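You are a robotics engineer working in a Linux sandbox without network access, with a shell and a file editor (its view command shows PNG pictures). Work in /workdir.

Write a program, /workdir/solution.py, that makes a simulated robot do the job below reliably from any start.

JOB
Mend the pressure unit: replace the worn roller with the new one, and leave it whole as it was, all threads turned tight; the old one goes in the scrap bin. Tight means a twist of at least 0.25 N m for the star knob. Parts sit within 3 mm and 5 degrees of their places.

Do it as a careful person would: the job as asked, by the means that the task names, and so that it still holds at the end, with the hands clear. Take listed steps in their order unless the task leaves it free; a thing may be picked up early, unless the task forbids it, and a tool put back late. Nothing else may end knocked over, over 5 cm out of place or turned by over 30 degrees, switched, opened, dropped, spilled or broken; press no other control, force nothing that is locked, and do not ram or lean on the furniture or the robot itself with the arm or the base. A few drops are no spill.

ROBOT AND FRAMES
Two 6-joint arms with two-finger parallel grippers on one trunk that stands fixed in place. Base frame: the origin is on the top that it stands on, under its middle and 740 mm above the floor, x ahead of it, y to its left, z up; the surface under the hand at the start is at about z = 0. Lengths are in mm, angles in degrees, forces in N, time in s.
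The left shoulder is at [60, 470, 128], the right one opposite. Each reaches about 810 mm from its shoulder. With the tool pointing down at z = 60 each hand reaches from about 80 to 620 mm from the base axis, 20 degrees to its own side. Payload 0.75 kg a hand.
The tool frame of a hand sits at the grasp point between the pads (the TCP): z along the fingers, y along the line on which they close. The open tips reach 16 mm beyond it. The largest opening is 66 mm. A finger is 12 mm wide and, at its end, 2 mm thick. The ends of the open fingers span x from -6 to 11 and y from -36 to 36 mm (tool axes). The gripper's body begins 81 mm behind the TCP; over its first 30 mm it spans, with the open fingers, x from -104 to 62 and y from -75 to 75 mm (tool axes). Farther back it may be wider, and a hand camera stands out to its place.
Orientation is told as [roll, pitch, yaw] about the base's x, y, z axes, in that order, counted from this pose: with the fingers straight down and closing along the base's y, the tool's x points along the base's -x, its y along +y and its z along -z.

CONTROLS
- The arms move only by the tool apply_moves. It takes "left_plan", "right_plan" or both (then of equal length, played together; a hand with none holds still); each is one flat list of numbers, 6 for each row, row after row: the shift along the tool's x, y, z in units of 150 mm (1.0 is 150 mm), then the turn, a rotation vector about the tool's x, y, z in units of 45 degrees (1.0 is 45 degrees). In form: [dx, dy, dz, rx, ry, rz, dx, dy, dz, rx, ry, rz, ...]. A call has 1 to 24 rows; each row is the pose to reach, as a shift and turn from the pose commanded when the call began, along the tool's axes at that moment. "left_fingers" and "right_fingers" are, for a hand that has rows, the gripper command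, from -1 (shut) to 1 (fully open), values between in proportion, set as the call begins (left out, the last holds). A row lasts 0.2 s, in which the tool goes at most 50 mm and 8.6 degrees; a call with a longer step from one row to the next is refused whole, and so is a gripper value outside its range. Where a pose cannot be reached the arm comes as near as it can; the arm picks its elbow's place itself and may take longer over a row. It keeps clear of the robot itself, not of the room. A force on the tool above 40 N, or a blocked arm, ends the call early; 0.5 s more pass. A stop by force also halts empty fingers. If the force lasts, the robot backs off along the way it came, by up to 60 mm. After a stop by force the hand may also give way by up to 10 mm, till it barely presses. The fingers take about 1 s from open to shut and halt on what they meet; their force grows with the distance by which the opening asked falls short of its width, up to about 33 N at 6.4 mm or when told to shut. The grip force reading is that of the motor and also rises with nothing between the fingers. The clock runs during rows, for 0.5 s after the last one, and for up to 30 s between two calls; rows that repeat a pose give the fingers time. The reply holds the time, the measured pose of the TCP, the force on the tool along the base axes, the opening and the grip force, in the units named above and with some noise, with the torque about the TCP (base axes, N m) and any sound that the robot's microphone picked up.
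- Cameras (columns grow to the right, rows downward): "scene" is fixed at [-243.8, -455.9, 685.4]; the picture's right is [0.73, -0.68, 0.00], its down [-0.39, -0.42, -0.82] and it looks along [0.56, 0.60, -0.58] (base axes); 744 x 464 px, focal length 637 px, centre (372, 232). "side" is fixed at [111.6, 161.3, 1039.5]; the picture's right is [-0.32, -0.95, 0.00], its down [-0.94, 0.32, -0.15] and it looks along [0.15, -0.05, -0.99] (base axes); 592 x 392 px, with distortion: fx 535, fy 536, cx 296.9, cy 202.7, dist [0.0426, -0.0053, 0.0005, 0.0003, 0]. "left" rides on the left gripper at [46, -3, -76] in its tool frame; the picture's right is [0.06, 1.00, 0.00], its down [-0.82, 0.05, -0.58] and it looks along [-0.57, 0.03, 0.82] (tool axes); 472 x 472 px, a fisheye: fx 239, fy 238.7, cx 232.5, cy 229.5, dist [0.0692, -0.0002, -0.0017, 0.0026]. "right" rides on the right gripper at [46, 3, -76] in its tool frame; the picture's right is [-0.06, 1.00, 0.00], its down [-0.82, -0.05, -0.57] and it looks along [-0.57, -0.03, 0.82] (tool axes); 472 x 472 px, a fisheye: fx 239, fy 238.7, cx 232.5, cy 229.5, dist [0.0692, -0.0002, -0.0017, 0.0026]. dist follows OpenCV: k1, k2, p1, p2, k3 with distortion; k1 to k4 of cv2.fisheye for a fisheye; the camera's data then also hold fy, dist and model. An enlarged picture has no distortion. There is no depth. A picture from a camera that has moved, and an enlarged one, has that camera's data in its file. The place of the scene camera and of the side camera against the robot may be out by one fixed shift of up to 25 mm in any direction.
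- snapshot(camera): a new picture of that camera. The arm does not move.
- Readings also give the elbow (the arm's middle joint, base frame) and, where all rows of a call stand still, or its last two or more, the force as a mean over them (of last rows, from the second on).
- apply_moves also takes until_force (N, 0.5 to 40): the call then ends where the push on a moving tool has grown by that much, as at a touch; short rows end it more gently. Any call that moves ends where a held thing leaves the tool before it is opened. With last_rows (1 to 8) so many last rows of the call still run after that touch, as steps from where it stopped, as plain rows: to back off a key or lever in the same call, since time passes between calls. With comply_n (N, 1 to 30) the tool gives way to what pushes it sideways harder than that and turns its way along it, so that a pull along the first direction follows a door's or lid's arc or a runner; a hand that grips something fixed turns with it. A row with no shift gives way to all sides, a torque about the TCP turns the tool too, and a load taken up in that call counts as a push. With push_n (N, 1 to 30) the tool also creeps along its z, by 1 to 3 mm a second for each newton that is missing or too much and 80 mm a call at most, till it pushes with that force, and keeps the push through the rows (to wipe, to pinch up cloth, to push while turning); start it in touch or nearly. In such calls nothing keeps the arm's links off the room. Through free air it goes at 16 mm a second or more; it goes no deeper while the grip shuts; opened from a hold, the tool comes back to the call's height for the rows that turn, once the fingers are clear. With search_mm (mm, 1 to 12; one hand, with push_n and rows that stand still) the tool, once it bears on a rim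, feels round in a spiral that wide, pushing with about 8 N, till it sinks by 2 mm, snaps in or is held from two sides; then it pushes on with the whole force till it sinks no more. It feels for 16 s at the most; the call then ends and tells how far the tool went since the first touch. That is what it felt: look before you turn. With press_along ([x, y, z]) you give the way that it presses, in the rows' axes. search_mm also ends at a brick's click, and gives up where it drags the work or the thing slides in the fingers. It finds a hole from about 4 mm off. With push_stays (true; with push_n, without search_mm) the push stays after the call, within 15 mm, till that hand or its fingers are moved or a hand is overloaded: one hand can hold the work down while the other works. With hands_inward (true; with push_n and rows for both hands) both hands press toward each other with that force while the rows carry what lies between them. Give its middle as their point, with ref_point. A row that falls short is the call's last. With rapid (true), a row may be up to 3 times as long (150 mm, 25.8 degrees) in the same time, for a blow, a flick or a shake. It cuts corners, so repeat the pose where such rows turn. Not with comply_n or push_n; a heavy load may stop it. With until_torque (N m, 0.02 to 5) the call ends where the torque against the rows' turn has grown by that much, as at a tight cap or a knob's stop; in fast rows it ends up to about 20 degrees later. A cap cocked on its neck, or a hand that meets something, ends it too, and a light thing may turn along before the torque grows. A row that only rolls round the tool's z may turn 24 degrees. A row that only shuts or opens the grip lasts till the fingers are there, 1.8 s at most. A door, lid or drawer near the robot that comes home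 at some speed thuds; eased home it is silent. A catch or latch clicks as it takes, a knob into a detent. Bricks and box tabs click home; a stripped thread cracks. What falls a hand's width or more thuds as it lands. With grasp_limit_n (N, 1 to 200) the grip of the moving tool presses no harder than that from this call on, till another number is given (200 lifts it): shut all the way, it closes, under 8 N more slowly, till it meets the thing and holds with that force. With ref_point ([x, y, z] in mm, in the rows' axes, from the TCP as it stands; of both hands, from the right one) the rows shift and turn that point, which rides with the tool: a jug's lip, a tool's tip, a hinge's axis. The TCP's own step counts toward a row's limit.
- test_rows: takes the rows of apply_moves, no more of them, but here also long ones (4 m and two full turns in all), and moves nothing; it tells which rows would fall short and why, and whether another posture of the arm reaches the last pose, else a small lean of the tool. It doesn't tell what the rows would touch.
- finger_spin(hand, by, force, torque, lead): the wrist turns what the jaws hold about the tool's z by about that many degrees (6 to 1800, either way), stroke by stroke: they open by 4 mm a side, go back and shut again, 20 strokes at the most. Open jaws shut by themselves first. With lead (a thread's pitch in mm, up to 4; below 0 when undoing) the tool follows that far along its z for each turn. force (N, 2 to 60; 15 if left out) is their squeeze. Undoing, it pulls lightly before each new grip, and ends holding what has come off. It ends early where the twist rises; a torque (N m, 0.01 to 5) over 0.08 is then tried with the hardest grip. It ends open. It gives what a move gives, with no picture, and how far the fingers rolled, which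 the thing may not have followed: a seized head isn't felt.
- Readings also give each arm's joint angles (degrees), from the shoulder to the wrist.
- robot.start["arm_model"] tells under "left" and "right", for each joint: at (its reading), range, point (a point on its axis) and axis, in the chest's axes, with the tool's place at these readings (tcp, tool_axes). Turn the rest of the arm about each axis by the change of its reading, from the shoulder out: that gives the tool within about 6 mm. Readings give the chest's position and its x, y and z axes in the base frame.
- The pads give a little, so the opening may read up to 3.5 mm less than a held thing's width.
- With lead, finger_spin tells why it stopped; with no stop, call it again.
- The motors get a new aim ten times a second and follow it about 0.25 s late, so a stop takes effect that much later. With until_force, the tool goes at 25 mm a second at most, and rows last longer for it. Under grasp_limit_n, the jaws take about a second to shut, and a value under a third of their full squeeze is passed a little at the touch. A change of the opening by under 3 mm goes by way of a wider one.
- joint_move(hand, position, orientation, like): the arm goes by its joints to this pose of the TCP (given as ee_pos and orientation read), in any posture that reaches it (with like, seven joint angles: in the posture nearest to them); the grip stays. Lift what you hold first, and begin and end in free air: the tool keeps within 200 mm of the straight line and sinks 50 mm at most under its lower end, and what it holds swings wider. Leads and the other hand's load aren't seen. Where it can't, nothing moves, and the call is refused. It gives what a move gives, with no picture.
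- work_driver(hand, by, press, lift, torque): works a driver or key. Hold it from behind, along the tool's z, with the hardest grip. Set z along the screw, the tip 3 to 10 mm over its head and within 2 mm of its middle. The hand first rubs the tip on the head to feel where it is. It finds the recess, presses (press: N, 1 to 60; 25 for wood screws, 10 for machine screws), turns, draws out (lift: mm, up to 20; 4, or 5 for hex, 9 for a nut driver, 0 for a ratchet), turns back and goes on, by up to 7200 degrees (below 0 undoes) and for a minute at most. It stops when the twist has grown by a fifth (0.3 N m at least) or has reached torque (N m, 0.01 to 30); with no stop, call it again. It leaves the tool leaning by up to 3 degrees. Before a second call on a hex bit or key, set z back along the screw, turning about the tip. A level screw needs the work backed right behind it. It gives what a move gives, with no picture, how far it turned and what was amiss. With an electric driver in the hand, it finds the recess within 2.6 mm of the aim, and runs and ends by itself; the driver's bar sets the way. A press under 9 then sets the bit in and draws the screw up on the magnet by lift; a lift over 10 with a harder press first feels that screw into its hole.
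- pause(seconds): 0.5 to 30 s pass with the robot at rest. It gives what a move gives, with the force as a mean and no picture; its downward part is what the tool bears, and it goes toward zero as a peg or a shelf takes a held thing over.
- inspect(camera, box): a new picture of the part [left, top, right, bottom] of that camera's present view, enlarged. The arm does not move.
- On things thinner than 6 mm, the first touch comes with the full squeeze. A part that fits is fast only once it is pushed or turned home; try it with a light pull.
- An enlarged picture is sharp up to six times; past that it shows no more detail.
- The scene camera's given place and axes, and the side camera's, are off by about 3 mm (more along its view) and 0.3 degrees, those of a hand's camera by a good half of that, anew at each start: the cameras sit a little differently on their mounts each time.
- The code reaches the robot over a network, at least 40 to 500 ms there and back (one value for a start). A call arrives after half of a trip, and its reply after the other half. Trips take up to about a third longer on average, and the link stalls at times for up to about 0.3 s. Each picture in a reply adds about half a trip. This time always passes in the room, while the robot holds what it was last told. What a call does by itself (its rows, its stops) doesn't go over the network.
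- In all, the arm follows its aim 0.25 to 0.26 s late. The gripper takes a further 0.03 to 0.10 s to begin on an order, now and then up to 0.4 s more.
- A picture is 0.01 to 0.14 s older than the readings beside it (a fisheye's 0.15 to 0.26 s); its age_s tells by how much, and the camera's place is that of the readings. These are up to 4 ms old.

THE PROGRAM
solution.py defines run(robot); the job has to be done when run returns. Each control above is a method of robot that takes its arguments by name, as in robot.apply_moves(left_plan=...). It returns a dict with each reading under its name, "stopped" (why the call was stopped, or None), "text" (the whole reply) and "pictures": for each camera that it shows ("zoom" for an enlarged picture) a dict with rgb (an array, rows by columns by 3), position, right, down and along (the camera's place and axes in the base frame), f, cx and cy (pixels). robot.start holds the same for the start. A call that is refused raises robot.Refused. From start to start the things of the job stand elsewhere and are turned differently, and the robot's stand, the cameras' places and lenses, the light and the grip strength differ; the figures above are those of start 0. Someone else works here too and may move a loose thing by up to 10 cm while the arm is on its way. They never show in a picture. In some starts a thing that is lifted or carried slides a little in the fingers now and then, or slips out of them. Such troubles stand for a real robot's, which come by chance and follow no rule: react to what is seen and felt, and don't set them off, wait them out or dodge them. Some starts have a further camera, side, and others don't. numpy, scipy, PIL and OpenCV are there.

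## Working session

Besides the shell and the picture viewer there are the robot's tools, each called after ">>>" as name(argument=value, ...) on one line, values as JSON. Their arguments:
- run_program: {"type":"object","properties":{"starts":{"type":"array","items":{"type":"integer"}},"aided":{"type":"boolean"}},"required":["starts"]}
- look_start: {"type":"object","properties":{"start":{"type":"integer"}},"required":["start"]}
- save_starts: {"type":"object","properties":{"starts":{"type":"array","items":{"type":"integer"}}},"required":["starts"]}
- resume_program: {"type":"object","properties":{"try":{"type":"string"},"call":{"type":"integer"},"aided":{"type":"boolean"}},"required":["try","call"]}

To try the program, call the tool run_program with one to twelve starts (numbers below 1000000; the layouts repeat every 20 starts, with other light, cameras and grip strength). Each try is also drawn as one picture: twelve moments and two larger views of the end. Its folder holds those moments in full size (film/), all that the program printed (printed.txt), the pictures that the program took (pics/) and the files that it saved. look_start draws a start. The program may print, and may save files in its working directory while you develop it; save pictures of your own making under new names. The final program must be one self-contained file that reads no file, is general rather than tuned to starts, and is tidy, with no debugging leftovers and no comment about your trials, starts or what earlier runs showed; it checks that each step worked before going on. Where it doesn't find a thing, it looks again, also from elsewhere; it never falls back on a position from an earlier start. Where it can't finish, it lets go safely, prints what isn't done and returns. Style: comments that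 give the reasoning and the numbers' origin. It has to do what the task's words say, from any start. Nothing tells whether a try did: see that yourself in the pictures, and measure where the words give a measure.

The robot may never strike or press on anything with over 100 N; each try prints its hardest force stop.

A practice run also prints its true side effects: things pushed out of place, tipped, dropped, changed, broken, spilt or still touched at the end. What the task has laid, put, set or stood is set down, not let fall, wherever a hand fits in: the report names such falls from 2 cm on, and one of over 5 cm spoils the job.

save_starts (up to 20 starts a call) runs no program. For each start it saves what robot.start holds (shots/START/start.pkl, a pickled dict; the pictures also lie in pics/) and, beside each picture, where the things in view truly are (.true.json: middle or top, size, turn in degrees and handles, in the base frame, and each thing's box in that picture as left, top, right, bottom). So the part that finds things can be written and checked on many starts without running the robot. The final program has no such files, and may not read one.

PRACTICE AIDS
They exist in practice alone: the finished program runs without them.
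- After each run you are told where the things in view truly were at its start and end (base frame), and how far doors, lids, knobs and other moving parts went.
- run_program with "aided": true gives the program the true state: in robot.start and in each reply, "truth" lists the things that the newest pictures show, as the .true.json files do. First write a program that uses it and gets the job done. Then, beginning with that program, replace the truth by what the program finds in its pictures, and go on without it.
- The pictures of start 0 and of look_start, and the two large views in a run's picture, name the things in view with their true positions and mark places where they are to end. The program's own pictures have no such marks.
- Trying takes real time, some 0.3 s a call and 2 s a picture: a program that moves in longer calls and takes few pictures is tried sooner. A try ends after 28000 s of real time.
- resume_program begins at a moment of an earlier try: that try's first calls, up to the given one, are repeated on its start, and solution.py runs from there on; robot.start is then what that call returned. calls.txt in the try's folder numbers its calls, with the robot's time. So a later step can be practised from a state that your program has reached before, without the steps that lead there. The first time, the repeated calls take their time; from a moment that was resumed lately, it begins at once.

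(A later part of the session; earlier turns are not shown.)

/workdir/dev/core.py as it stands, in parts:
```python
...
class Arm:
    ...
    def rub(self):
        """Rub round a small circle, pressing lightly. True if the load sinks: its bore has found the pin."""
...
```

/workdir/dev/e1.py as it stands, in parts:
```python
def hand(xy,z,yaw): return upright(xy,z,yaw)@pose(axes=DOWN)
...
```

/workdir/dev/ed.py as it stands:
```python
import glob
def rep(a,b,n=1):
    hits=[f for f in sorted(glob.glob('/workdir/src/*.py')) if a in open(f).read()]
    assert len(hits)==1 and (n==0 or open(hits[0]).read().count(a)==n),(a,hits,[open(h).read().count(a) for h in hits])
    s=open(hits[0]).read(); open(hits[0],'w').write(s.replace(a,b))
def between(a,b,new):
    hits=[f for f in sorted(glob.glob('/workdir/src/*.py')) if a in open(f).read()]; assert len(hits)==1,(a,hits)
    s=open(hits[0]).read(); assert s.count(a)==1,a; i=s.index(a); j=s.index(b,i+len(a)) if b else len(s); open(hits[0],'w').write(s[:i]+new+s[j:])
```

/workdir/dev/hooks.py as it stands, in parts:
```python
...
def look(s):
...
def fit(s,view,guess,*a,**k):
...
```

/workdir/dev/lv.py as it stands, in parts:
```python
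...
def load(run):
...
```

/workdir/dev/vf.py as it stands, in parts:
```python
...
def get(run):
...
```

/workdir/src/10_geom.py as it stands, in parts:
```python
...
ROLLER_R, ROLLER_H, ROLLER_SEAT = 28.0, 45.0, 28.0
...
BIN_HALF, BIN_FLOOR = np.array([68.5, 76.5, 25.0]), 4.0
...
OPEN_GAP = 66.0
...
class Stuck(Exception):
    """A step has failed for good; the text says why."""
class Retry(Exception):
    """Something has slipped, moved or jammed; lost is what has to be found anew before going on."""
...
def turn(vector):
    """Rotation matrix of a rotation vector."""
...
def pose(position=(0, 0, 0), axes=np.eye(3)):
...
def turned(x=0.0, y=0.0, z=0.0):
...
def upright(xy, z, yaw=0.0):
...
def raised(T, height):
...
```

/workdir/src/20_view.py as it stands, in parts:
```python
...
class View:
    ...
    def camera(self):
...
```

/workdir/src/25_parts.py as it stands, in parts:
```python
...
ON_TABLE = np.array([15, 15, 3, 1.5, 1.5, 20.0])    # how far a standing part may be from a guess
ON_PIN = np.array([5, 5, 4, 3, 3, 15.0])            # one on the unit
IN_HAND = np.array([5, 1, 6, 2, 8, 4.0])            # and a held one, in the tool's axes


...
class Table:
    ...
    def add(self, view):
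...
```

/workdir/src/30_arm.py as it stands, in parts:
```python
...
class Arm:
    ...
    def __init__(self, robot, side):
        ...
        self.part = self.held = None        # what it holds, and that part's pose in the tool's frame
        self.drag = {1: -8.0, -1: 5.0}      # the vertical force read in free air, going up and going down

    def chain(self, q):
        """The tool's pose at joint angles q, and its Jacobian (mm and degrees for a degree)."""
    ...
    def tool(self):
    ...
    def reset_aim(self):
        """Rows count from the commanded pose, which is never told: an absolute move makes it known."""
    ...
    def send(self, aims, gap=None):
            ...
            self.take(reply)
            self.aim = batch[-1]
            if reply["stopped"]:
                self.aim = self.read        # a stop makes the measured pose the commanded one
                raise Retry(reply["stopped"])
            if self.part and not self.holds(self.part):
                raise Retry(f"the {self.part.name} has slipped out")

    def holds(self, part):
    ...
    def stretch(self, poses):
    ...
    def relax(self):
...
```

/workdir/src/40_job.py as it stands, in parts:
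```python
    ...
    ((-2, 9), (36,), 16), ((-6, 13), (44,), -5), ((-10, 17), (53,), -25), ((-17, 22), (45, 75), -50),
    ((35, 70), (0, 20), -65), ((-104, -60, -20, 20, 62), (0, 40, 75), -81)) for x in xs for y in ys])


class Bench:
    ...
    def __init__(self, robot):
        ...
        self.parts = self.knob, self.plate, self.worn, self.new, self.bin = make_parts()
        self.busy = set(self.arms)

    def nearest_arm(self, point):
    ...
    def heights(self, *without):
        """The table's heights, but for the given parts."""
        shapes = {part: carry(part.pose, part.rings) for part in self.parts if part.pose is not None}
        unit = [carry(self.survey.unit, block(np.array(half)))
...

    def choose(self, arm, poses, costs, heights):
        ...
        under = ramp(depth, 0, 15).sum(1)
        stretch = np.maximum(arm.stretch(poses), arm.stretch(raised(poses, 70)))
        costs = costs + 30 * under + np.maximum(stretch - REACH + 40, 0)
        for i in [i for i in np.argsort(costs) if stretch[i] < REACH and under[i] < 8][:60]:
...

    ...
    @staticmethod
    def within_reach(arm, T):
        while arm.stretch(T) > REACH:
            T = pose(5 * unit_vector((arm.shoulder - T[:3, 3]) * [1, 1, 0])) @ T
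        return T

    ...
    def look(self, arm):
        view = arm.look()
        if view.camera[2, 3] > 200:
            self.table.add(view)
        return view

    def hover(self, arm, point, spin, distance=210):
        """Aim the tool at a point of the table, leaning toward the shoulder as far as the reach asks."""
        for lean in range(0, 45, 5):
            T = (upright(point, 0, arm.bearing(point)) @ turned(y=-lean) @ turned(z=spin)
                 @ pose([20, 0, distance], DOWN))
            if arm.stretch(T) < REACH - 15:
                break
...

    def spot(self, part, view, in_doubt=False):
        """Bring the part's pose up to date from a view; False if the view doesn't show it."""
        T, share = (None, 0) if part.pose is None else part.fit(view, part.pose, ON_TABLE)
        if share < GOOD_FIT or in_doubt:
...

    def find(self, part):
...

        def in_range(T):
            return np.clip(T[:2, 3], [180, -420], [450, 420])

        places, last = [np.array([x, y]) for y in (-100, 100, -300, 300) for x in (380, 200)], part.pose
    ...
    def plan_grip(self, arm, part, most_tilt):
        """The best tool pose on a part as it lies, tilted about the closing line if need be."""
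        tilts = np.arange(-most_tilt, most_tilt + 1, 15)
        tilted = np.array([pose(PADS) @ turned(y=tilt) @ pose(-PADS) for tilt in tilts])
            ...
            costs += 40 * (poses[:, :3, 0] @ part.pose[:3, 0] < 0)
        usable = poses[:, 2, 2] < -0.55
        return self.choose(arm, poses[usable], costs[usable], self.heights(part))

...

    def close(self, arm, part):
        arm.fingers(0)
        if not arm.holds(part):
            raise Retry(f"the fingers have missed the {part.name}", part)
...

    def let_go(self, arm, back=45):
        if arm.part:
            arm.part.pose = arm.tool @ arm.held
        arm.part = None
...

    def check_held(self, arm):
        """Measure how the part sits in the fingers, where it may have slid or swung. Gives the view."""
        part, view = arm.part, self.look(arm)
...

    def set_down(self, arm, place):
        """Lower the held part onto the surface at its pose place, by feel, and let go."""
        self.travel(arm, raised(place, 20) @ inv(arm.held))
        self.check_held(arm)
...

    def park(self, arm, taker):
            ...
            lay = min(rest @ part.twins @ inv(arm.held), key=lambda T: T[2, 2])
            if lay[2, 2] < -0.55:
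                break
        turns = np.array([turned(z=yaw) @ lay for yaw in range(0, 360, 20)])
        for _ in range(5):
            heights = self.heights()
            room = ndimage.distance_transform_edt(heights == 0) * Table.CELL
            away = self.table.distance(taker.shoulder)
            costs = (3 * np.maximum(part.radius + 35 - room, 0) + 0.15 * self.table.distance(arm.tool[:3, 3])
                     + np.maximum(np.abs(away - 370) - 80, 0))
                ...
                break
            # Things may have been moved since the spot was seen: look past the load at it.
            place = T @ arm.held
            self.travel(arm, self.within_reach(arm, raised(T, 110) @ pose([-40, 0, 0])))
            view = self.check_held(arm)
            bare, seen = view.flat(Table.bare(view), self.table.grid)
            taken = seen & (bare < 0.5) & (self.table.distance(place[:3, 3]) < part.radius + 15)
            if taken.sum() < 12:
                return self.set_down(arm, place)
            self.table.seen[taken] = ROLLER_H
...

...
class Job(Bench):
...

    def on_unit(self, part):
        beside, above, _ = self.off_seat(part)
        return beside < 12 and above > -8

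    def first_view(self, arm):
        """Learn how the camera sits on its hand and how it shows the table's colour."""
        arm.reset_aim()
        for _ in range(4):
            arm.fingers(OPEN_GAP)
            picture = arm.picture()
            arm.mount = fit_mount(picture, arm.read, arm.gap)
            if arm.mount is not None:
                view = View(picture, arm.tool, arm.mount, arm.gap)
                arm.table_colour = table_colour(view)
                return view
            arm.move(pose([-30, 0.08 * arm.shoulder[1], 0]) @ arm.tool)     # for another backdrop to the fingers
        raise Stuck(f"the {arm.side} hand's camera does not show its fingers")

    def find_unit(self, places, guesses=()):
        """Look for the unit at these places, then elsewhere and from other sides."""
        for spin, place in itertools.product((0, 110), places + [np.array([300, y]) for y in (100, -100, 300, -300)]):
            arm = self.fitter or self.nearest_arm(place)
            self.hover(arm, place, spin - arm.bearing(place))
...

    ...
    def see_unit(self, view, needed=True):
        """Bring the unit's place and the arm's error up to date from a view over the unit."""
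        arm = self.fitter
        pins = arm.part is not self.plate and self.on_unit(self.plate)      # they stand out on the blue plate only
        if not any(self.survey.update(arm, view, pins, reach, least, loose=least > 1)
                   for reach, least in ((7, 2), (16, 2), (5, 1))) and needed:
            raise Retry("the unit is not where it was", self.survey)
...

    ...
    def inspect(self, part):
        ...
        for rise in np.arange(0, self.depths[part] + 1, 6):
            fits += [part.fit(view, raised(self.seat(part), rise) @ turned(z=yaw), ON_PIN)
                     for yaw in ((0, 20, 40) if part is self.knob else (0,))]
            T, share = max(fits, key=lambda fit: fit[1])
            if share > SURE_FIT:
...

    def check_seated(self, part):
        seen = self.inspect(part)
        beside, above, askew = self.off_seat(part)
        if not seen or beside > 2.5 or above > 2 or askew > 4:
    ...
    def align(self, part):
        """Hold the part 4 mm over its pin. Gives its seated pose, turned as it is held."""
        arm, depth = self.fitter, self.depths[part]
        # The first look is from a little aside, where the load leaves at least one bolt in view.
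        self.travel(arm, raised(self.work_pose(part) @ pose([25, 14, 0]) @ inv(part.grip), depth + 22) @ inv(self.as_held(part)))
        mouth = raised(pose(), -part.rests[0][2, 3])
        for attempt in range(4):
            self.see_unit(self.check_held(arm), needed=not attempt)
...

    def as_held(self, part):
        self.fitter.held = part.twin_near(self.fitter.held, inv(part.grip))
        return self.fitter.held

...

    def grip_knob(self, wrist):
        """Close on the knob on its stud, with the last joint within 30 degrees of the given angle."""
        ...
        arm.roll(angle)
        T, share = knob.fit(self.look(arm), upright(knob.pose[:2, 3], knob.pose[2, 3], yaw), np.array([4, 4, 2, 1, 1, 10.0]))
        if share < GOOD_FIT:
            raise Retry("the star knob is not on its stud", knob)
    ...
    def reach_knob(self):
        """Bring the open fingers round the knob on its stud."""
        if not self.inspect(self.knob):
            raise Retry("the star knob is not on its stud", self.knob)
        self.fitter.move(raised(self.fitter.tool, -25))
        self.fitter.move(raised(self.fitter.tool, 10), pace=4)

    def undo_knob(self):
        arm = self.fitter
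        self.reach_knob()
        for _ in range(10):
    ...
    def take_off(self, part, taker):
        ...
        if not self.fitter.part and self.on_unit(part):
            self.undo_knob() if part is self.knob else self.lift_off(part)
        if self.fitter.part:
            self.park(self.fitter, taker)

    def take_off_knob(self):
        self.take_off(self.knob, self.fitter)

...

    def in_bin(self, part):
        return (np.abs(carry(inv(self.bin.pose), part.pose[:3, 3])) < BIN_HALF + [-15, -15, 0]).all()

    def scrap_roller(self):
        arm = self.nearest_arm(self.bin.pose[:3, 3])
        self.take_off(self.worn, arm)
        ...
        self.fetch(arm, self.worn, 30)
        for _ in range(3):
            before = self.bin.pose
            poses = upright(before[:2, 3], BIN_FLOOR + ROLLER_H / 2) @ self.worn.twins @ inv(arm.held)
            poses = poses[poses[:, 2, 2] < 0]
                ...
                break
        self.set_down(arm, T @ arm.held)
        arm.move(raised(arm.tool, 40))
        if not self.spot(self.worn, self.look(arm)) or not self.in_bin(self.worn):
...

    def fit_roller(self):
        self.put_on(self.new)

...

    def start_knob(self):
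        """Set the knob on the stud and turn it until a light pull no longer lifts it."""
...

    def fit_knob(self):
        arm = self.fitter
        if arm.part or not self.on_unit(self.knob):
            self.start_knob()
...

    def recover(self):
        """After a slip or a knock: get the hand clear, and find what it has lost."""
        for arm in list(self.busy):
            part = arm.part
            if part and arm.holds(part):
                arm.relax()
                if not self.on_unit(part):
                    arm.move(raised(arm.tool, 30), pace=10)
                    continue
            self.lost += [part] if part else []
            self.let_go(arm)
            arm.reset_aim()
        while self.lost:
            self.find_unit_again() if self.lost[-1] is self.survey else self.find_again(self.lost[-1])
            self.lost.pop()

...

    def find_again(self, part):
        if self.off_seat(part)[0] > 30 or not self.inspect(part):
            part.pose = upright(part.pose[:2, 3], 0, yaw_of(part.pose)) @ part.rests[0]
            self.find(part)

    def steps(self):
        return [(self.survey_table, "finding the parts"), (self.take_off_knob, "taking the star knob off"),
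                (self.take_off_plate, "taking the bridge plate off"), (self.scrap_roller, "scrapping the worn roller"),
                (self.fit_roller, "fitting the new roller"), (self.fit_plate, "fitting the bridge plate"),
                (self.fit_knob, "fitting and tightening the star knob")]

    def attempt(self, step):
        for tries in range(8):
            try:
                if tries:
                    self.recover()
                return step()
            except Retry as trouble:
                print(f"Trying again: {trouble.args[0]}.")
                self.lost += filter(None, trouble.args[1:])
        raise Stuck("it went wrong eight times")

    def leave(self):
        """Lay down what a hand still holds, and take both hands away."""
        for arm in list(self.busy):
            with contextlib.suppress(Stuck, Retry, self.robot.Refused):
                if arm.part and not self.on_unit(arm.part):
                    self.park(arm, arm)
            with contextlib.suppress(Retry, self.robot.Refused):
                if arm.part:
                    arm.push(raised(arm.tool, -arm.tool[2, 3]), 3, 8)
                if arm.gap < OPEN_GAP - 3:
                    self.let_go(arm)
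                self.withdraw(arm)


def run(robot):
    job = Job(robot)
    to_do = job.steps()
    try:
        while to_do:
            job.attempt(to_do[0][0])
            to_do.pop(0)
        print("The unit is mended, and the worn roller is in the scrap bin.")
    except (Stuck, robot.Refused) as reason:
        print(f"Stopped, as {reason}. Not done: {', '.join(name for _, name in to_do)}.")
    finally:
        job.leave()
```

```bash
cd /workdir; for d in runs/018_* runs/020_*; do echo -n "$d: "; sed -n '/^CHECK 3/,/^CHECK 4/p' $d/log.txt | grep -E "fit v [0-9]+ scrap bin" | sed -E 's/.*fit v ([0-9]+) scrap bin ([0-9.]+) (\[[^]]*\]).*/v\1 \2 \3/' | tr -s ' ' | tr '\n' ';' | cut -c1-200; echo; done
```

```text
runs/018_start11: v26 0.84 [ 2.1 2.0 -5.8 -0.9 0.3 -0.4];v30 0.84 [ 2.8 3.5 0.2 0.6 0.5 -0.4];

runs/018_start13: v30 0.74 [ 1.9 -1.2 -2.9 0.7 1.6 0.5];v34 0.71 [ 2.4 0.1 -2.0 0.2 0.4 -1.3];

runs/018_start14: v27 0.83 [ 1.4 -2.0 -2.3 0.5 1.4 0.5];v31 0.73 [ 2.6 -1.0 -1.2 0.5 0.7 -1.8];

runs/018_start17: v27 0.75 [ 2.5 0.7 -1.2 0.3 0.2 0.4];v31 0.56 [ 1.9 -0.9 1.1 -0.2 0.3 1.9];v31 0.53 [-6.6 3.2 -2.6 -0.2 0.1 6.8];v31 0.31 [-4.5 2.5 -1.8 0.1 -0.2 -2.5];v31 0.53 [-6.0 3.1 -2.8 -0.2 0.1 -8.2];v32 0.61 

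runs/018_start19: v27 0.82 [-9.5 -4.0 -7.8 -1.3 0.1 -1.3];v30 0.91 [-0.1 0.5 -1.0 -1.1 0.3 -0.0];v34 0.88 [ 0.1 -0.2 0.3 -0.4 0.2 0.1];v38 0.89 [-0.1 0.3 0.2 -0.2 0.0 -0.0];v42 0.81 [ 1.4 2.6 -1.7 0.3 -0.1 -0.0];

runs/018_start23: v26 0.90 [ 2.8 -1.3 -0.8 0.6 0.2 -0.1];v30 0.84 [ 4.7 0.5 -0.0 0.1 -0.5 -0.2];

runs/018_start24: v27 0.77 [ 2.5 -0.0 -1.0 0.1 0.5 -0.0];v31 0.80 [ 2.1 0.5 -1.3 -0.0 0.8 -1.2];

runs/018_start26: v35 0.74 [ 2.6 -0.0 3.6 0.7 0.2 0.1];v39 0.90 [ 1.6 3.3 -6.5 -0.6 -0.1 -0.1];

runs/018_start35: v26 0.86 [ 1.2 0.2 -2.4 -0.5 1.6 0.4];v30 0.91 [-0.8 0.0 3.1 0.6 -0.2 0.7];

runs/018_start7: v26 0.73 [ 3.5 -1.4 -0.7 0.3 -0.2 -0.0];v30 0.78 [ 3.2 0.8 0.4 0.1 0.0 -0.0];

runs/018_start8: v27 0.73 [-5.1 -0.4 -2.6 0.3 -0.0 0.6];v31 0.76 [ 2.8 -0.1 0.4 0.3 0.1 -0.2];

runs/018_start9: v26 0.40 [ 1.4 -1.4 0.0 -0.0 0.0 0.3];v26 0.81 [ 1.9 -1.0 -0.6 0.7 0.0 3.8];v26 0.80 [ 2.5 -0.6 -0.6 0.6 0.1 -11.2];v26 0.38 [ 9.9 5.3 0.1 -0.1 -0.0 3.9];v30 0.69 [ 1.3 -0.5 -1.6 0.6 0.7 -1.2];

runs/020_start19: v26 0.90 [ 3.4 -2.1 -2.5 0.7 -0.4 -0.1];v30 0.87 [-0.4 2.5 -4.3 -0.6 0.3 0.0];

runs/020_start40: v26 0.79 [ 2.7 -3.6 2.1 0.6 -0.1 -0.1];v30 0.73 [ 1.6 0.8 -1.9 0.7 0.4 -1.0];

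runs/020_start41: v27 0.87 [ 2.2 0.3 -1.8 -0.1 1.6 0.4];v31 0.76 [ 3.9 0.6 1.1 0.4 -0.3 -0.8];

runs/020_start42: v27 0.77 [ 4.4 1.4 -1.6 0.2 -0.2 0.4];v31 0.83 [-0.9 2.6 -6.7 -0.6 -0.3 0.1];

runs/020_start43: v26 0.95 [ 1.8 -1.6 -0.7 0.5 0.7 -0.1];v30 0.80 [ 7.8 -0.2 -0.0 -0.9 -0.3 0.4];

runs/020_start44: v27 0.82 [ 1.7 -1.3 0.2 0.4 1.5 0.3];v31 0.68 [ 2.9 -0.2 -1.8 0.4 0.8 -1.8];

runs/020_start45: v26 0.77 [ 0.1 0.9 0.4 -0.2 0.6 0.0];v30 0.98 [ 1.2 -0.4 1.4 -0.0 0.2 0.2];

runs/020_start46: v31 0.72 [-3.3 -0.2 0.2 0.1 0.3 -0.2];v35 0.88 [-0.6 -2.8 0.3 -0.2 0.1 0.1];

runs/020_start47: v26 0.83 [ 1.9 -0.5 -2.5 0.6 1.3 0.5];v30 0.68 [ 2.2 -1.3 -1.0 0.3 0.9 -1.8];

runs/020_start48: v27 0.76 [-7.0 -0.6 -2.3 -0.1 0.1 0.7];v31 0.77 [ 4.9 0.8 -0.0 0.4 0.1 -0.1];

runs/020_start49: v26 0.47 [-11.4 -1.2 1.4 -0.1 -0.2 0.1];v26 0.72 [ 2.0 -0.8 -1.8 0.2 -0.1 3.5];v26 0.73 [ 1.6 -0.5 -1.8 0.2 -0.0 -11.5];v26 0.46 [ 7.5 6.3 0.0 -0.4 -0.1 3.6];v30 0.75 [-0.3 -0.9 -3.9 -0.2 0.3 -0.2];

runs/020_start50: v26 0.88 [ 5.5 0.9 -3.3 0.3 0.1 0.1];v30 0.76 [ 4.0 1.2 1.0 -0.1 -0.0 -0.3];
```

```bash
cd /workdir; cat dev/vf.py; python3 dev/mk.py; python3 dev/vf.py 018_start17:27,31 020_start44:31 020_start47:30; python3 - <<'EOF'
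import json,glob
s=set()
for f in glob.glob('/workdir/shots/*/pics/*scene.true.json'):
    d=json.load(open(f)); d=d if isinstance(d,list) else d.get('things',d)
    for t in d:
        if 'bin' in t['name']: s.add(str(t.get('size')))
print(s)
EOF
```

```text
"""vf.py run:view ... [z]: views with the fits drawn"""
import sys; sys.path.insert(0,'/workdir/dev')
from core import *
from lv import *
np.set_printoptions(precision=1,suppress=True,linewidth=200,floatmode='fixed')
parts={p.name:p for p in make_parts()}; _c={}
def get(run):
    if run not in _c: _c[run]=load(run)
    return _c[run]
def mk(d): return View(d['pic'],d['tool'],d['mount'],d['gap'],d['table'])
def draw(d,zoom,size=472):
    v=mk(d); M=np.array([[size/472,0,0],[0,size/472,0]]); px=[]
    if d.get('fits'):
        f=max(d['fits'],key=lambda f:f['share']); p=parts[f['name']]; v.tool=f.get('tool',v.tool); px=v.pixels(carry(f['T'],p.outline(v,f['T'])[0]))
        if zoom and len(px): c=(px.max(0)+px.min(0))/2; k=size/(np.ptp(px,axis=0).max()+40); M=np.array([[k,0,size/2-k*c[0]],[0,k,size/2-k*c[1]]])
    im=cv2.warpAffine(255*(v.rgb/255)**.75,M,(size,size),flags=cv2.INTER_CUBIC).clip(0,255).astype(np.uint8)
    for p in px: cv2.circle(im,tuple((M@np.r_[p,1]).round().astype(int).tolist()),1,(0,255,0),-1)
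    return im
if __name__=='__main__':
    A=[a for a in sys.argv[1:] if a!='z']; ims=[]; lab=[]
    for a in A:
        run,ii=a.split(':')
        for i in ii.split(','): ims.append(draw(get(run)[int(i)],'z' in sys.argv)); lab.append(run.split('start')[1]+':'+i)
    sheet(ims,min(4,len(ims)),'a',lab)
{'[130.0, 150.0]', '[140.0, 160.0, 50.0]'}
```

View /workdir/view/a.png

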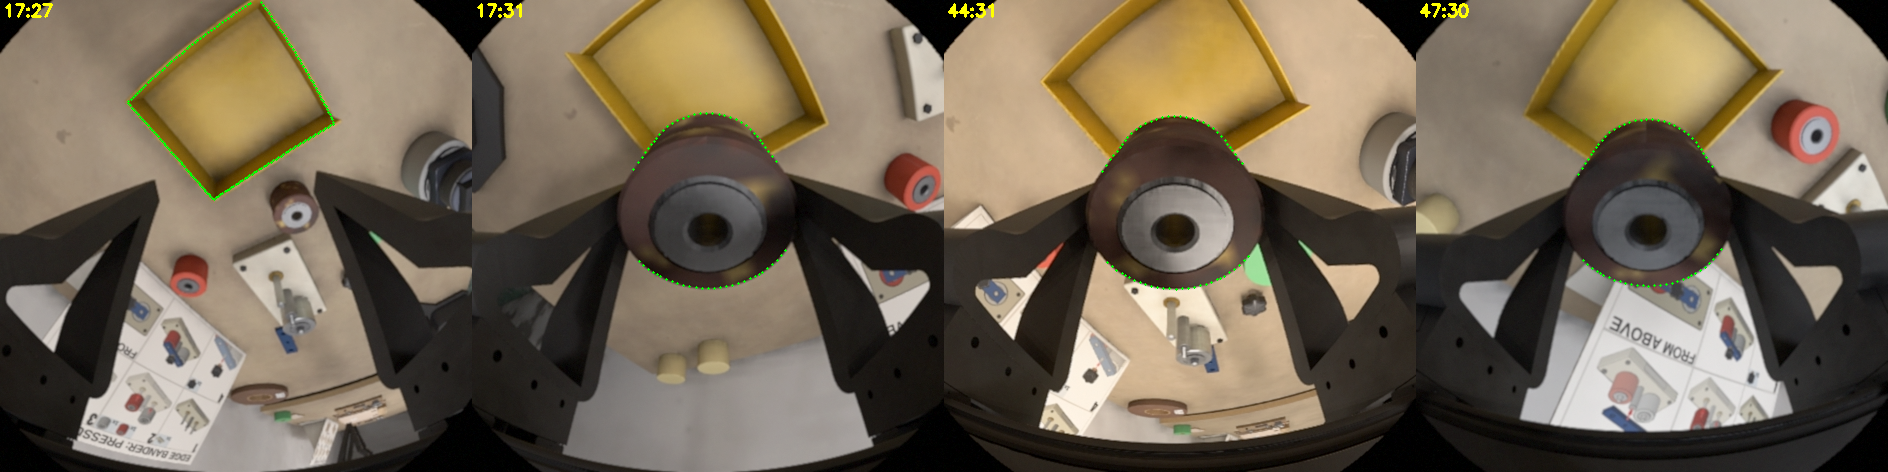

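```bash
cd /workdir/dev; cat > /tmp/p1.py <<'EOF'
from ed import *
rep('''            self.aim = batch[-1]
            if reply["stopped"]:
                self.aim = self.read        # a stop makes the measured pose the commanded one
                raise Retry(reply["stopped"])
            if self.part and not self.holds(self.part):
                raise Retry(f"the {self.part.name} has slipped out")
''','''            self.aim = self.read if reply["stopped"] else batch[-1]     # a stop commands the measured pose
            if self.part and not self.holds(self.part):
                raise Retry(f"the {self.part.name} has slipped out")
            if reply["stopped"]:
                self.stops += 1     # a hand that keeps running into something must not go on
                raise (Retry if self.stops < 4 else Stuck)(f"a move was stopped ({reply['stopped']})")
''')
rep('''        self.drag = {1: -8.0, -1: 5.0}      # the vertical force read in free air, going up and going down
''','''        self.drag = {1: -8.0, -1: 5.0}      # the vertical force read in free air, going up and going down
        self.stops = 0
''')
between('''        for _ in range(5):
            seat = self.align(part)
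''','''    def grip_knob(''','''        for _ in range(4):
            seat = self.align(part)
            home = raised(seat, -5) @ inv(arm.held)
            while arm.push(home, 3, 9) and arm.tool[2, 3] > home[2, 3] + 9 and arm.rub():
                pass        # with half a millimetre of play it may hang on the pin's edge
            self.see_unit(self.check_held(arm), needed=False)
            if self.off_seat(part)[1] < 2:
                self.let_go(arm)
                return self.check_seated(part)
            arm.push(raised(seat, self.depths[part] + 8) @ inv(arm.held), 5, 14)
        if not self.on_pin(part):
            self.park(arm, arm)     # a fresh grip may hold it straighter
        raise Retry(f"the {part.name} does not go down over its pin")

''')
rep('''    def first_view(self, arm):
''','''    def on_pin(self, part):
        """Whether a held part is still caught on its pin or the stud, so that it can't be carried off."""
        arm = next(arm for arm in self.arms if arm.part is part)
        part.pose = arm.tool @ arm.held
        return self.on_unit(part) and self.off_seat(part)[1] < self.depths[part] - 2

    def first_view(self, arm):
''')
between('''    def recover(self):
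''','''        while self.lost:''','''    def recover(self):
        """After a slip or a knock: get the hand clear, and find what it has lost."""
        for arm in list(self.busy):
            if arm.part and arm.holds(arm.part) and not self.on_pin(arm.part):
                arm.relax()
                arm.move(raised(arm.tool, 30), pace=10)
            else:
                self.lost += [arm.part] if arm.part else []
                self.unload(arm)
                arm.reset_aim()
''')
rep('''    def check_held(self, arm):
''','''    def unload(self, arm):
        """Free a hand where it is; a load is first lowered until it rests on something."""
        if arm.part and arm.holds(arm.part):
            arm.push(raised(arm.tool, -arm.tool[2, 3]), 3, 8)
        self.let_go(arm)

    def check_held(self, arm):
''')
EOF
python3 - < /tmp/p1.py; grep -h "^!!" ../runs/0{18,20,21,22,23}_*/log.txt | grep -v Retry | sed -E 's/^!! [0-9]+ //; s/[0-9.]+/N/g' | cut -c1-200 | sort | uniq -c | sort -rn | head; grep -h -B1 "^!!.*left the" ../runs/0{18,20}_*/log.txt | cut -c1-220 | head -20
```

```text
      8 !! INJECT N
      2 stopped in row N (left hand): the held thing left the tool; the commanded pose is now the measured one
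      2 find Stuck('the star knob is nowhere to be seen')
      2 !! CRASH Traceback (most recent call last):
      1 attempt Stuck('it went wrong eight times')
#151 254.1 l {plan: 5} -> [326.3 107.8 157.0] [-0.2  0.3 90.0] F[-2.0  4.3 -2.4] Tz 0.0 gap 0.0 stopped in row 5 (left hand): the held thing left the tool; the commanded pose is now the measured one
!! 151 stopped in row 5 (left hand): the held thing left the tool; the commanded pose is now the measured one
!! 151 park Retry('stopped in row 5 (left hand): the held thing left the tool; the commanded pose is now the measured one')
--
#236 390.8 l {plan: 7} -> [401.4 309.5 154.8] [   0.0   -0.2 -142.7] F[-0.7  0.1 -1.2] Tz 0.02 gap 0.0 stopped in row 7 (left hand): the held thing left the tool; the commanded pose is now the measured one
!! 236 stopped in row 7 (left hand): the held thing left the tool; the commanded pose is now the measured one
!! 236 align Retry('stopped in row 7 (left hand): the held thing left the tool; the commanded pose is now the measured one')
```

```bash
cd /workdir/dev; cat > /tmp/p1.py <<'EOF'
from ed import *
between('''    def on_pin(self, part):
''','''    def first_view(self, arm):''','')
rep('''        if not self.on_pin(part):
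            self.park(arm, arm)''','''        if self.lift_clear(arm):
            self.park(arm, arm)''')
between('''    def recover(self):
''','''        while self.lost:''','''    def lift_clear(self, arm):
        """Lift a hand's load clear of what is under it. False if it has none, or a pin or the thread holds it."""
        part = arm.part
        if not part or not arm.holds(part):
            return False
        arm.relax()
        part.pose = arm.tool @ arm.held
        left = self.depths[part] + 3 - self.off_seat(part)[1]
        if self.on_unit(part) and left > 0 and arm.push(raised(arm.tool, left + 6), 2, 12):
            return False
        arm.move(self.within_reach(arm, raised(arm.tool, 25)), pace=10)
        return True

    def recover(self):
        """After a slip or a knock: get the hand clear, and find what it has lost."""
        for arm in list(self.busy):
            if not self.lift_clear(arm):
                self.lost += [arm.part] if arm.part else []
                self.unload(arm)
                arm.reset_aim()
''')
between('''    def attempt(self, step):
''',None,'''    def attempt(self, step):
        """Do a step. Each one begins from wherever its part is, so that it can simply be repeated."""
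        for tries in range(8):
            try:
                if tries:
                    self.recover()
                return step()
            except Retry as trouble:
                print(f"Trying again, as {trouble}.")
                self.lost += [trouble.lost] if trouble.lost else []
        raise Stuck("a step went wrong eight times")

    def leave(self):
        """Lay down what a hand still holds, and take both hands away. One stage failing doesn't stop the next."""
        for arm in list(self.busy):
            with contextlib.suppress(Exception):
                if self.lift_clear(arm):
                    self.park(arm, arm)
            with contextlib.suppress(Exception):
                if arm.gap < OPEN_GAP - 3:
                    self.unload(arm)
            with contextlib.suppress(Exception):
                self.withdraw(arm)


def run(robot):
    job = Job(robot)
    to_do = job.steps()
    try:
        while to_do:
            job.attempt(to_do[0][0])
            to_do.pop(0)
        print("The unit is mended, and the worn roller is in the scrap bin.")
    except Exception as reason:     # whatever has gone wrong, the hands must let go safely
        print(f"Stopped: {reason}. Not done: {', '.join(name for _, name in to_do)}.")
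    job.leave()
''')
between('''        for _ in range(3):
            before = self.bin.pose
''','''        self.set_down(arm, T @ arm.held)
        arm.move(raised(arm.tool, 40))''','')
rep('''        self.set_down(arm, T @ arm.held)
        arm.move(raised(arm.tool, 40))''','''        self.set_down(arm, self.place_in_bin(arm))
        arm.move(raised(arm.tool, 40))''')
rep('''    def scrap_roller(self):
''','''    def place_in_bin(self, arm):
        """Carry the worn roller over the bin, and see that the bin is still there. Gives its pose on the floor."""
        for _ in range(4):
            middle = self.bin.pose[:2, 3]
            poses = upright(middle, BIN_FLOOR + ROLLER_H / 2) @ self.worn.twins @ inv(arm.held)
            poses = poses[poses[:, 2, 2] < 0]
            T = self.choose(arm, poses, -10 * poses[:, :3, 0] @ arm.tool[:3, 0], self.heights(self.bin))[1]
            if T is None:
                raise Stuck("the scrap bin is out of reach")
            if not self.spot(self.bin, self.look_past_load(arm, raised(T, 130))):
                self.find(self.bin)
            if norm(self.bin.pose[:2, 3] - middle) < 12:    # the open fingers then stay 5 mm from its walls
                return T @ arm.held
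        raise Retry("the scrap bin does not stay in its place")

    def scrap_roller(self):
''')
rep('''            # Things may have been moved since the spot was seen: look past the load at it.
            place = T @ arm.held
            self.travel(arm, self.within_reach(arm, raised(T, 110) @ pose([-40, 0, 0])))
            view = self.check_held(arm)
''','''            # Things may have been moved since the spot was seen.
            place, view = T @ arm.held, self.look_past_load(arm, raised(T, 110))
''')
rep('''    def set_down(self, arm, place):
''','''    def look_past_load(self, arm, above):
        """A view of what is under a tool pose, from 40 mm aside, so that the load doesn't hide it."""
        self.travel(arm, self.within_reach(arm, above @ pose([-40, 0, 0])))
        return self.check_held(arm)

    def set_down(self, arm, place):
''')
EOF
python3 - < /tmp/p1.py; cd ..; python3 dev/mk.py; grep -n "class Job" src/40_job.py
```

```text
265:class Job(Bench):
```

```bash
cd /workdir/dev; cat > /tmp/p1.py <<'EOF'
from ed import *
rep('''# the open fingers then stay 5 mm from its walls''','''# the open fingers have 16 mm to its walls''')
rep('''        self.busy = set(self.arms)
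''','''        self.busy = set(self.arms)      # the arms that are not withdrawn
''')
rep('''        """The table's heights, but for the given parts."""
''','''        """How high things stand on the table, leaving out the given parts and those in a hand."""
''')
rep('''        stretch = np.maximum(arm.stretch(poses), arm.stretch(raised(poses, 70)))
''','''        stretch = np.maximum(arm.stretch(poses), arm.stretch(raised(poses, 70)))    # it has to lift there too
''')
rep('''    def within_reach(arm, T):
''','''    def within_reach(arm, T):
        """The pose, drawn toward the shoulder as far as need be."""
''')
rep('''        view = arm.look()
        if view.camera[2, 3] > 200:
''','''        view = arm.look()
        if view.camera[2, 3] > 200:     # from nearer, the unit's beige base could pass for bare table
''')
rep('''        """Aim the tool at a point of the table, leaning toward the shoulder as far as the reach asks."""
''','''        """Aim the tool at a point of the table, leaning toward the shoulder as far as the reach asks.

        From 210 mm a pixel covers about a millimetre, and the whole unit shows between the fingers.
        """
''')
rep('''        """Bring the part's pose up to date from a view; False if the view doesn't show it."""
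''','''        """Bring the pose of a part on the table up to date from a view. False if the view doesn't show it."""
''')
rep('''        def in_range(T):
            return np.clip(T[:2, 3], [180, -420], [450, 420])
''','''        def in_range(T):        # where a hand can hover
            return np.clip(T[:2, 3], [180, -420], [450, 420])
''')
rep('''        """The best tool pose on a part as it lies, tilted about the closing line if need be."""
''','''        """The best (cost, tool pose) on a part as it lies, tilted about the closing line if need be.

        An upright hand is best, with its pads level and the wrist turned little from where it is.
        """
''')
rep('''        usable = poses[:, 2, 2] < -0.55
''','''        usable = poses[:, 2, 2] < FLATTEST
''')
rep('''            if lay[2, 2] < -0.55:
''','''            if lay[2, 2] < FLATTEST:
''')
rep('''-81)) for x in xs for y in ys])
''','''-81)) for x in xs for y in ys])
FLATTEST = -np.cos(np.radians(57))      # the tool's z, upward part: leaning more, the body meets the table
''')
rep('''    def close(self, arm, part):
''','''    def close(self, arm, part):
        """Shut the fingers, and check by their opening that they hold the part."""
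''')
rep('''    def let_go(self, arm, back=45):
''','''    def let_go(self, arm, back=45):
        """Take the strain off, open the fingers and draw them back; 45 mm clears a roller."""
''')
rep('''        """Lower the held part onto the surface at its pose place, by feel, and let go."""
''','''        """Lower the held part to the pose place and on by feel, until the surface bears it; then let go."""
''')
rep('''            costs = (3 * np.maximum(part.radius + 35 - room, 0)''','''            # Best are 35 mm of room for the fingers, a short way, and the middle of the taker's reach.
            costs = (3 * np.maximum(part.radius + 35 - room, 0)''')
rep('''            if taken.sum() < 12:
''','''            if taken.sum() < 12:        # cells: more than a stain, less than the knob
''')
EOF
python3 - < /tmp/p1.py; cd ..; python3 dev/mk.py
```

```text
(no output)
```

```bash
cd /workdir/dev; cat > /tmp/p1.py <<'EOF'
from ed import *
rep('''class Job(Bench):

''','''class Job(Bench):
    """The work on the unit.

    Forces are felt as the change from the motors' reading in free air, which wanders by about 3 N:
    4 to 6 N is a touch, 9 N a part that doesn't give, and 14 N a jam, well short of lifting the unit.
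    """

''')
rep('''    def on_unit(self, part):
''','''    def on_unit(self, part):
        """Whether the part is over its seat; one that has fallen beside its pin is a radius or more away."""
''')
rep('''        """Look for the unit at these places, then elsewhere and from other sides."""
''','''        """Look for the unit at these places, then elsewhere and from other sides. The finder will work on it."""
''')
rep('''        """Bring the unit's place and the arm's error up to date from a view over the unit."""
''','''        """Bring the unit's place and the arm's error up to date from a view over the unit.

        Two marks may lie up to 16 mm from where they were; a single one is believed within 5 mm only.
        """
''')
rep('''            fits += [part.fit(view, raised(self.seat(part), rise) @ turned(z=yaw), ON_PIN)
                     for yaw in ((0, 20, 40) if part is self.knob else (0,))]
''','''            fits += [part.fit(view, raised(self.seat(part), rise) @ turned(z=yaw), ON_PIN)
                     for yaw in ((0, 20, 40) if part is self.knob else (0,))]       # its lobes repeat at 60
''')
rep('''    def check_seated(self, part):
''','''    def check_seated(self, part):
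        """See that a part is in its place, a little more strictly than the 3 mm and 5 degrees asked for."""
''')
rep('''        self.travel(arm, raised(self.work_pose(part) @ pose([25, 14, 0]) @ inv(part.grip), depth + 22) @ inv(self.as_held(part)))
        mouth = raised(pose(), -part.rests[0][2, 3])
''','''        aside = raised(self.work_pose(part) @ pose([25, 14, 0]) @ inv(part.grip), depth + 22)
        self.travel(arm, aside @ inv(self.as_held(part)))
        mouth = raised(pose(), -part.rests[0][2, 3])        # of the bore, on the part's underside
''')
rep('''        """Hold the part 4 mm over its pin. Gives its seated pose, turned as it is held."""
''','''        """Hold the part 4 mm over its pin, looking and correcting in turn. Gives its seated pose.

        The pins' chamfers take up about a millimetre, so 0.8 mm is near enough.
        """
''')
rep('''    def as_held(self, part):
''','''    def as_held(self, part):
        """The part's pose in the fitter's hand: of those that look alike, the one nearest to the planned grip."""
''')
rep('''        T, share = knob.fit(self.look(arm), upright(knob.pose[:2, 3], knob.pose[2, 3], yaw), np.array([4, 4, 2, 1, 1, 10.0]))
''','''        T, share = knob.fit(self.look(arm), upright(knob.pose[:2, 3], knob.pose[2, 3], yaw), ON_STUD)
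''')
rep('''ON_PIN = np.array([5, 5, 4, 3, 3, 15.0])            # one on the unit
''','''ON_PIN = np.array([5, 5, 4, 3, 3, 15.0])            # one on the unit
ON_STUD = np.array([4, 4, 2, 1, 1, 10.0])           # the knob between two strokes
''')
rep('''        self.fitter.move(raised(self.fitter.tool, -25))
        self.fitter.move(raised(self.fitter.tool, 10), pace=4)
''','''        self.fitter.move(raised(self.fitter.tool, -25))
        self.fitter.move(raised(self.fitter.tool, 10), pace=4)      # to learn what a free, slow rise reads
''')
rep('''        """Bring the open fingers round the knob on its stud."""
''','''        """Bring the open fingers down over the knob on its stud."""
''')
rep('''    def undo_knob(self):
''','''    def undo_knob(self):
        """Turn the knob up stroke by stroke, until a light pull takes it along: some 8 mm at 1 mm a stroke."""
''')
rep('''            self.undo_knob() if part is self.knob else self.lift_off(part)
''','''            if part is self.knob:
                self.undo_knob()
            else:
                self.lift_off(part)
''')
between('''    def take_off_knob(self):
''','''    def in_bin(''','')
between('''    def fit_roller(self):
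''','''    def start_knob(''','')
rep('''    def scrap_roller(self):
''','''    def scrap_roller(self):
        """Stand the worn roller in the bin; if that is on the other side, it changes hands on the table."""
''')
rep('''    def fit_knob(self):
''','''    def fit_knob(self):
        """Run the knob down in whole strokes, and by feel for the last two millimetres."""
''')
rep('''            self.find_unit_again() if self.lost[-1] is self.survey else self.find_again(self.lost[-1])
''','''            if self.lost[-1] is self.survey:
                self.find_unit_again()
            else:
                self.find_again(self.lost[-1])
''')
rep('''    def find_again(self, part):
''','''    def find_again(self, part):
        """A part lost near its seat may have slid down its pin; else it lies somewhere on the table."""
''')
between('''    def steps(self):
''','''    def attempt(''','''    def steps(self):
        return [(self.survey_table, "finding the parts"),
                (lambda: self.take_off(self.knob, self.fitter), "taking the star knob off"),
                (lambda: self.take_off(self.plate, self.fitter), "taking the bridge plate off"),
                (self.scrap_roller, "scrapping the worn roller"),
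                (lambda: self.put_on(self.new), "fitting the new roller"),
                (lambda: self.put_on(self.plate), "fitting the bridge plate"),
                (self.fit_knob, "fitting and tightening the star knob")]

''')
EOF
python3 - < /tmp/p1.py; cd ..; python3 dev/mk.py; cat src/*.py | awk 'length>120{print FILENAME": "NR": "length}'; grep -h "mass\|weigh" -r runs/020_start40/printed.txt shots/0/pics/*scene.true.json | head -3
```

```text
(no output)
```

```bash
cd /workdir/dev; cat > /tmp/p1.py <<'EOF'
from ed import *
rep('''9 N a part that doesn't give, and 14 N a jam, well short of lifting the unit.''','''9 N a part that doesn't give, and 12 N or more a jam.''')
rep('''# from nearer, the unit's beige base could pass for bare table''','''# from nearer, small patches of the table's colour look wide''')
EOF
python3 - < /tmp/p1.py; cd ..; python3 dev/mk.py; cat src/*.py > solution.py; python3 - <<'EOF'
import ast,builtins,sys
s=open('/workdir/solution.py').read(); t=ast.parse(s)
defs={n.name for n in ast.walk(t) if isinstance(n,(ast.FunctionDef,ast.ClassDef))}
stores={n.id for n in ast.walk(t) if isinstance(n,ast.Name) and isinstance(n.ctx,ast.Store)}|{a.arg for n in ast.walk(t) if isinstance(n,ast.arguments) for a in n.args+n.kwonlyargs+([n.vararg] if n.vararg else [])}
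imps={(a.asname or a.name) for n in ast.walk(t) if isinstance(n,(ast.Import,ast.ImportFrom)) for a in n.names}
loads={n.id for n in ast.walk(t) if isinstance(n,ast.Name) and isinstance(n.ctx,ast.Load)}
attrs={n.attr for n in ast.walk(t) if isinstance(n,ast.Attribute)}
print('undefined',loads-defs-stores-imps-set(dir(builtins)))
print('unused',(defs|stores|imps)-loads-attrs)
print(len(s.split('\n')))
EOF
cp -r src bak/src_2000
```

```text
undefined {'reason', 'trouble'}
unused {'_', 'run'}
1569
```

>>> run_program(starts=[51,52])

```text
start 51: the program ran to its end; ended at 411 s after 263 calls; force stops 4, the hardest at 71 N; side effects: none; picture: runs/029_start51/film.png
truly, at the start (base frame, mm): steel roller middle [330.0, 195.0, 51.0], turned -90.0 degrees; new roller middle [331.0, -5.0, 23.0], turned -144.0 degrees; bridge plate middle [330.0, 150.0, 79.0], turned -90.0 degrees; star knob middle [330.0, 150.0, 96.0], turned -90.0 degrees; worn roller middle [330.0, 105.0, 51.0], turned -90.0 degrees; scrap bin top [438.0, -196.0, 4.0], turned -112.0 degrees; pressure unit base middle [330.0, 150.0, 46.0], turned -90.0 degrees; leaflet middle [521.0, 139.0, 133.0], turned -81.0 degrees; label roll middle [180.0, 70.0, 20.0], turned -90.0 degrees; scrap bin middle [438.0, -196.0, 25.0], turned -112.0 degrees
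truly, at the end (base frame, mm): steel roller middle [330.0, 195.0, 51.0], turned -90.0 degrees; new roller middle [330.0, 105.0, 51.0], turned -131.0 degrees; bridge plate middle [256.0, 244.0, 5.0], turned -101.0 degrees; star knob middle [209.0, 186.0, 13.0], turned -144.0 degrees; worn roller middle [441.0, -194.0, 27.0], turned -163.0 degrees; scrap bin top [438.0, -196.0, 4.0], turned -112.0 degrees; pressure unit base middle [330.0, 150.0, 46.0], turned -90.0 degrees; scrap bin middle [438.0, -196.0, 25.0], turned -112.0 degrees; leaflet middle [521.0, 139.0, 133.0], turned -81.0 degrees; label roll middle [180.0, 70.0, 20.0], turned -90.0 degrees
Trying again, as the bridge plate has slipped out.
Trying again, as a move was stopped (stopped in row 5 (left hand): the force on the tool passed its limit at 54 N (the readings are from after the stop); the commanded pose is now the measured one).
Trying again, as a move was stopped (stopped in row 4 (left hand): the force on the tool passed its limit at 71 N (the readings are from after the stop); the commanded pose is now the measured one).
Trying again, as a move was stopped (stopped in row 4 (left hand): the force on the tool passed its limit at 70 N (the readings are from after the stop); the commanded pose is now the measured one).
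Stopped: a move was stopped (stopped in row 5 (left hand): the force on the tool passed its limit at 46 N (the readings are from after the stop); the commanded pose is now the measured one). Not done: fitting the bridge plate, fitting and tightening the star knob.

start 52: the program ran to its end; ended at 739 s after 475 calls; force stops 0; side effects: none; picture: runs/029_start52/film.png
truly, at the start (base frame, mm): steel roller middle [280.0, 195.0, 51.0], turned -90.0 degrees; new roller middle [397.0, 79.0, 23.0], turned -179.0 degrees; bridge plate middle [280.0, 150.0, 79.0], turned -90.0 degrees; star knob middle [280.0, 150.0, 96.0], turned -90.0 degrees; worn roller middle [280.0, 105.0, 51.0], turned -90.0 degrees; scrap bin top [204.0, -181.0, 4.0], turned -52.0 degrees; pressure unit base middle [280.0, 150.0, 46.0], turned -90.0 degrees; scrap bin middle [204.0, -181.0, 25.0], turned -52.0 degrees; label roll middle [130.0, 70.0, 20.0], turned -90.0 degrees; leaflet middle [554.0, 87.0, 133.0], turned -92.0 degrees
truly, at the end (base frame, mm): steel roller middle [280.0, 195.0, 51.0], turned -90.0 degrees; new roller middle [280.0, 105.0, 51.0], turned 125.0 degrees; bridge plate middle [280.0, 150.0, 79.0], turned -90.0 degrees; star knob middle [280.0, 150.0, 96.0], turned 149.0 degrees; worn roller middle [209.0, -183.0, 27.0], turned -165.0 degrees; scrap bin top [204.0, -180.0, 4.0], turned -52.0 degrees; scrap bin middle [204.0, -180.0, 25.0], turned -52.0 degrees; pressure unit base middle [280.0, 150.0, 46.0], turned -90.0 degrees; label roll middle [130.0, 70.0, 20.0], turned -90.0 degrees; leaflet middle [554.0, 87.0, 133.0], turned -92.0 degrees; glue slug middle [630.0, -330.0, 25.0], turned -90.0 degrees
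Trying again, as the worn roller has moved.
Trying again, as the star knob is gone.
The unit is mended, and the worn roller is in the scrap bin.
```

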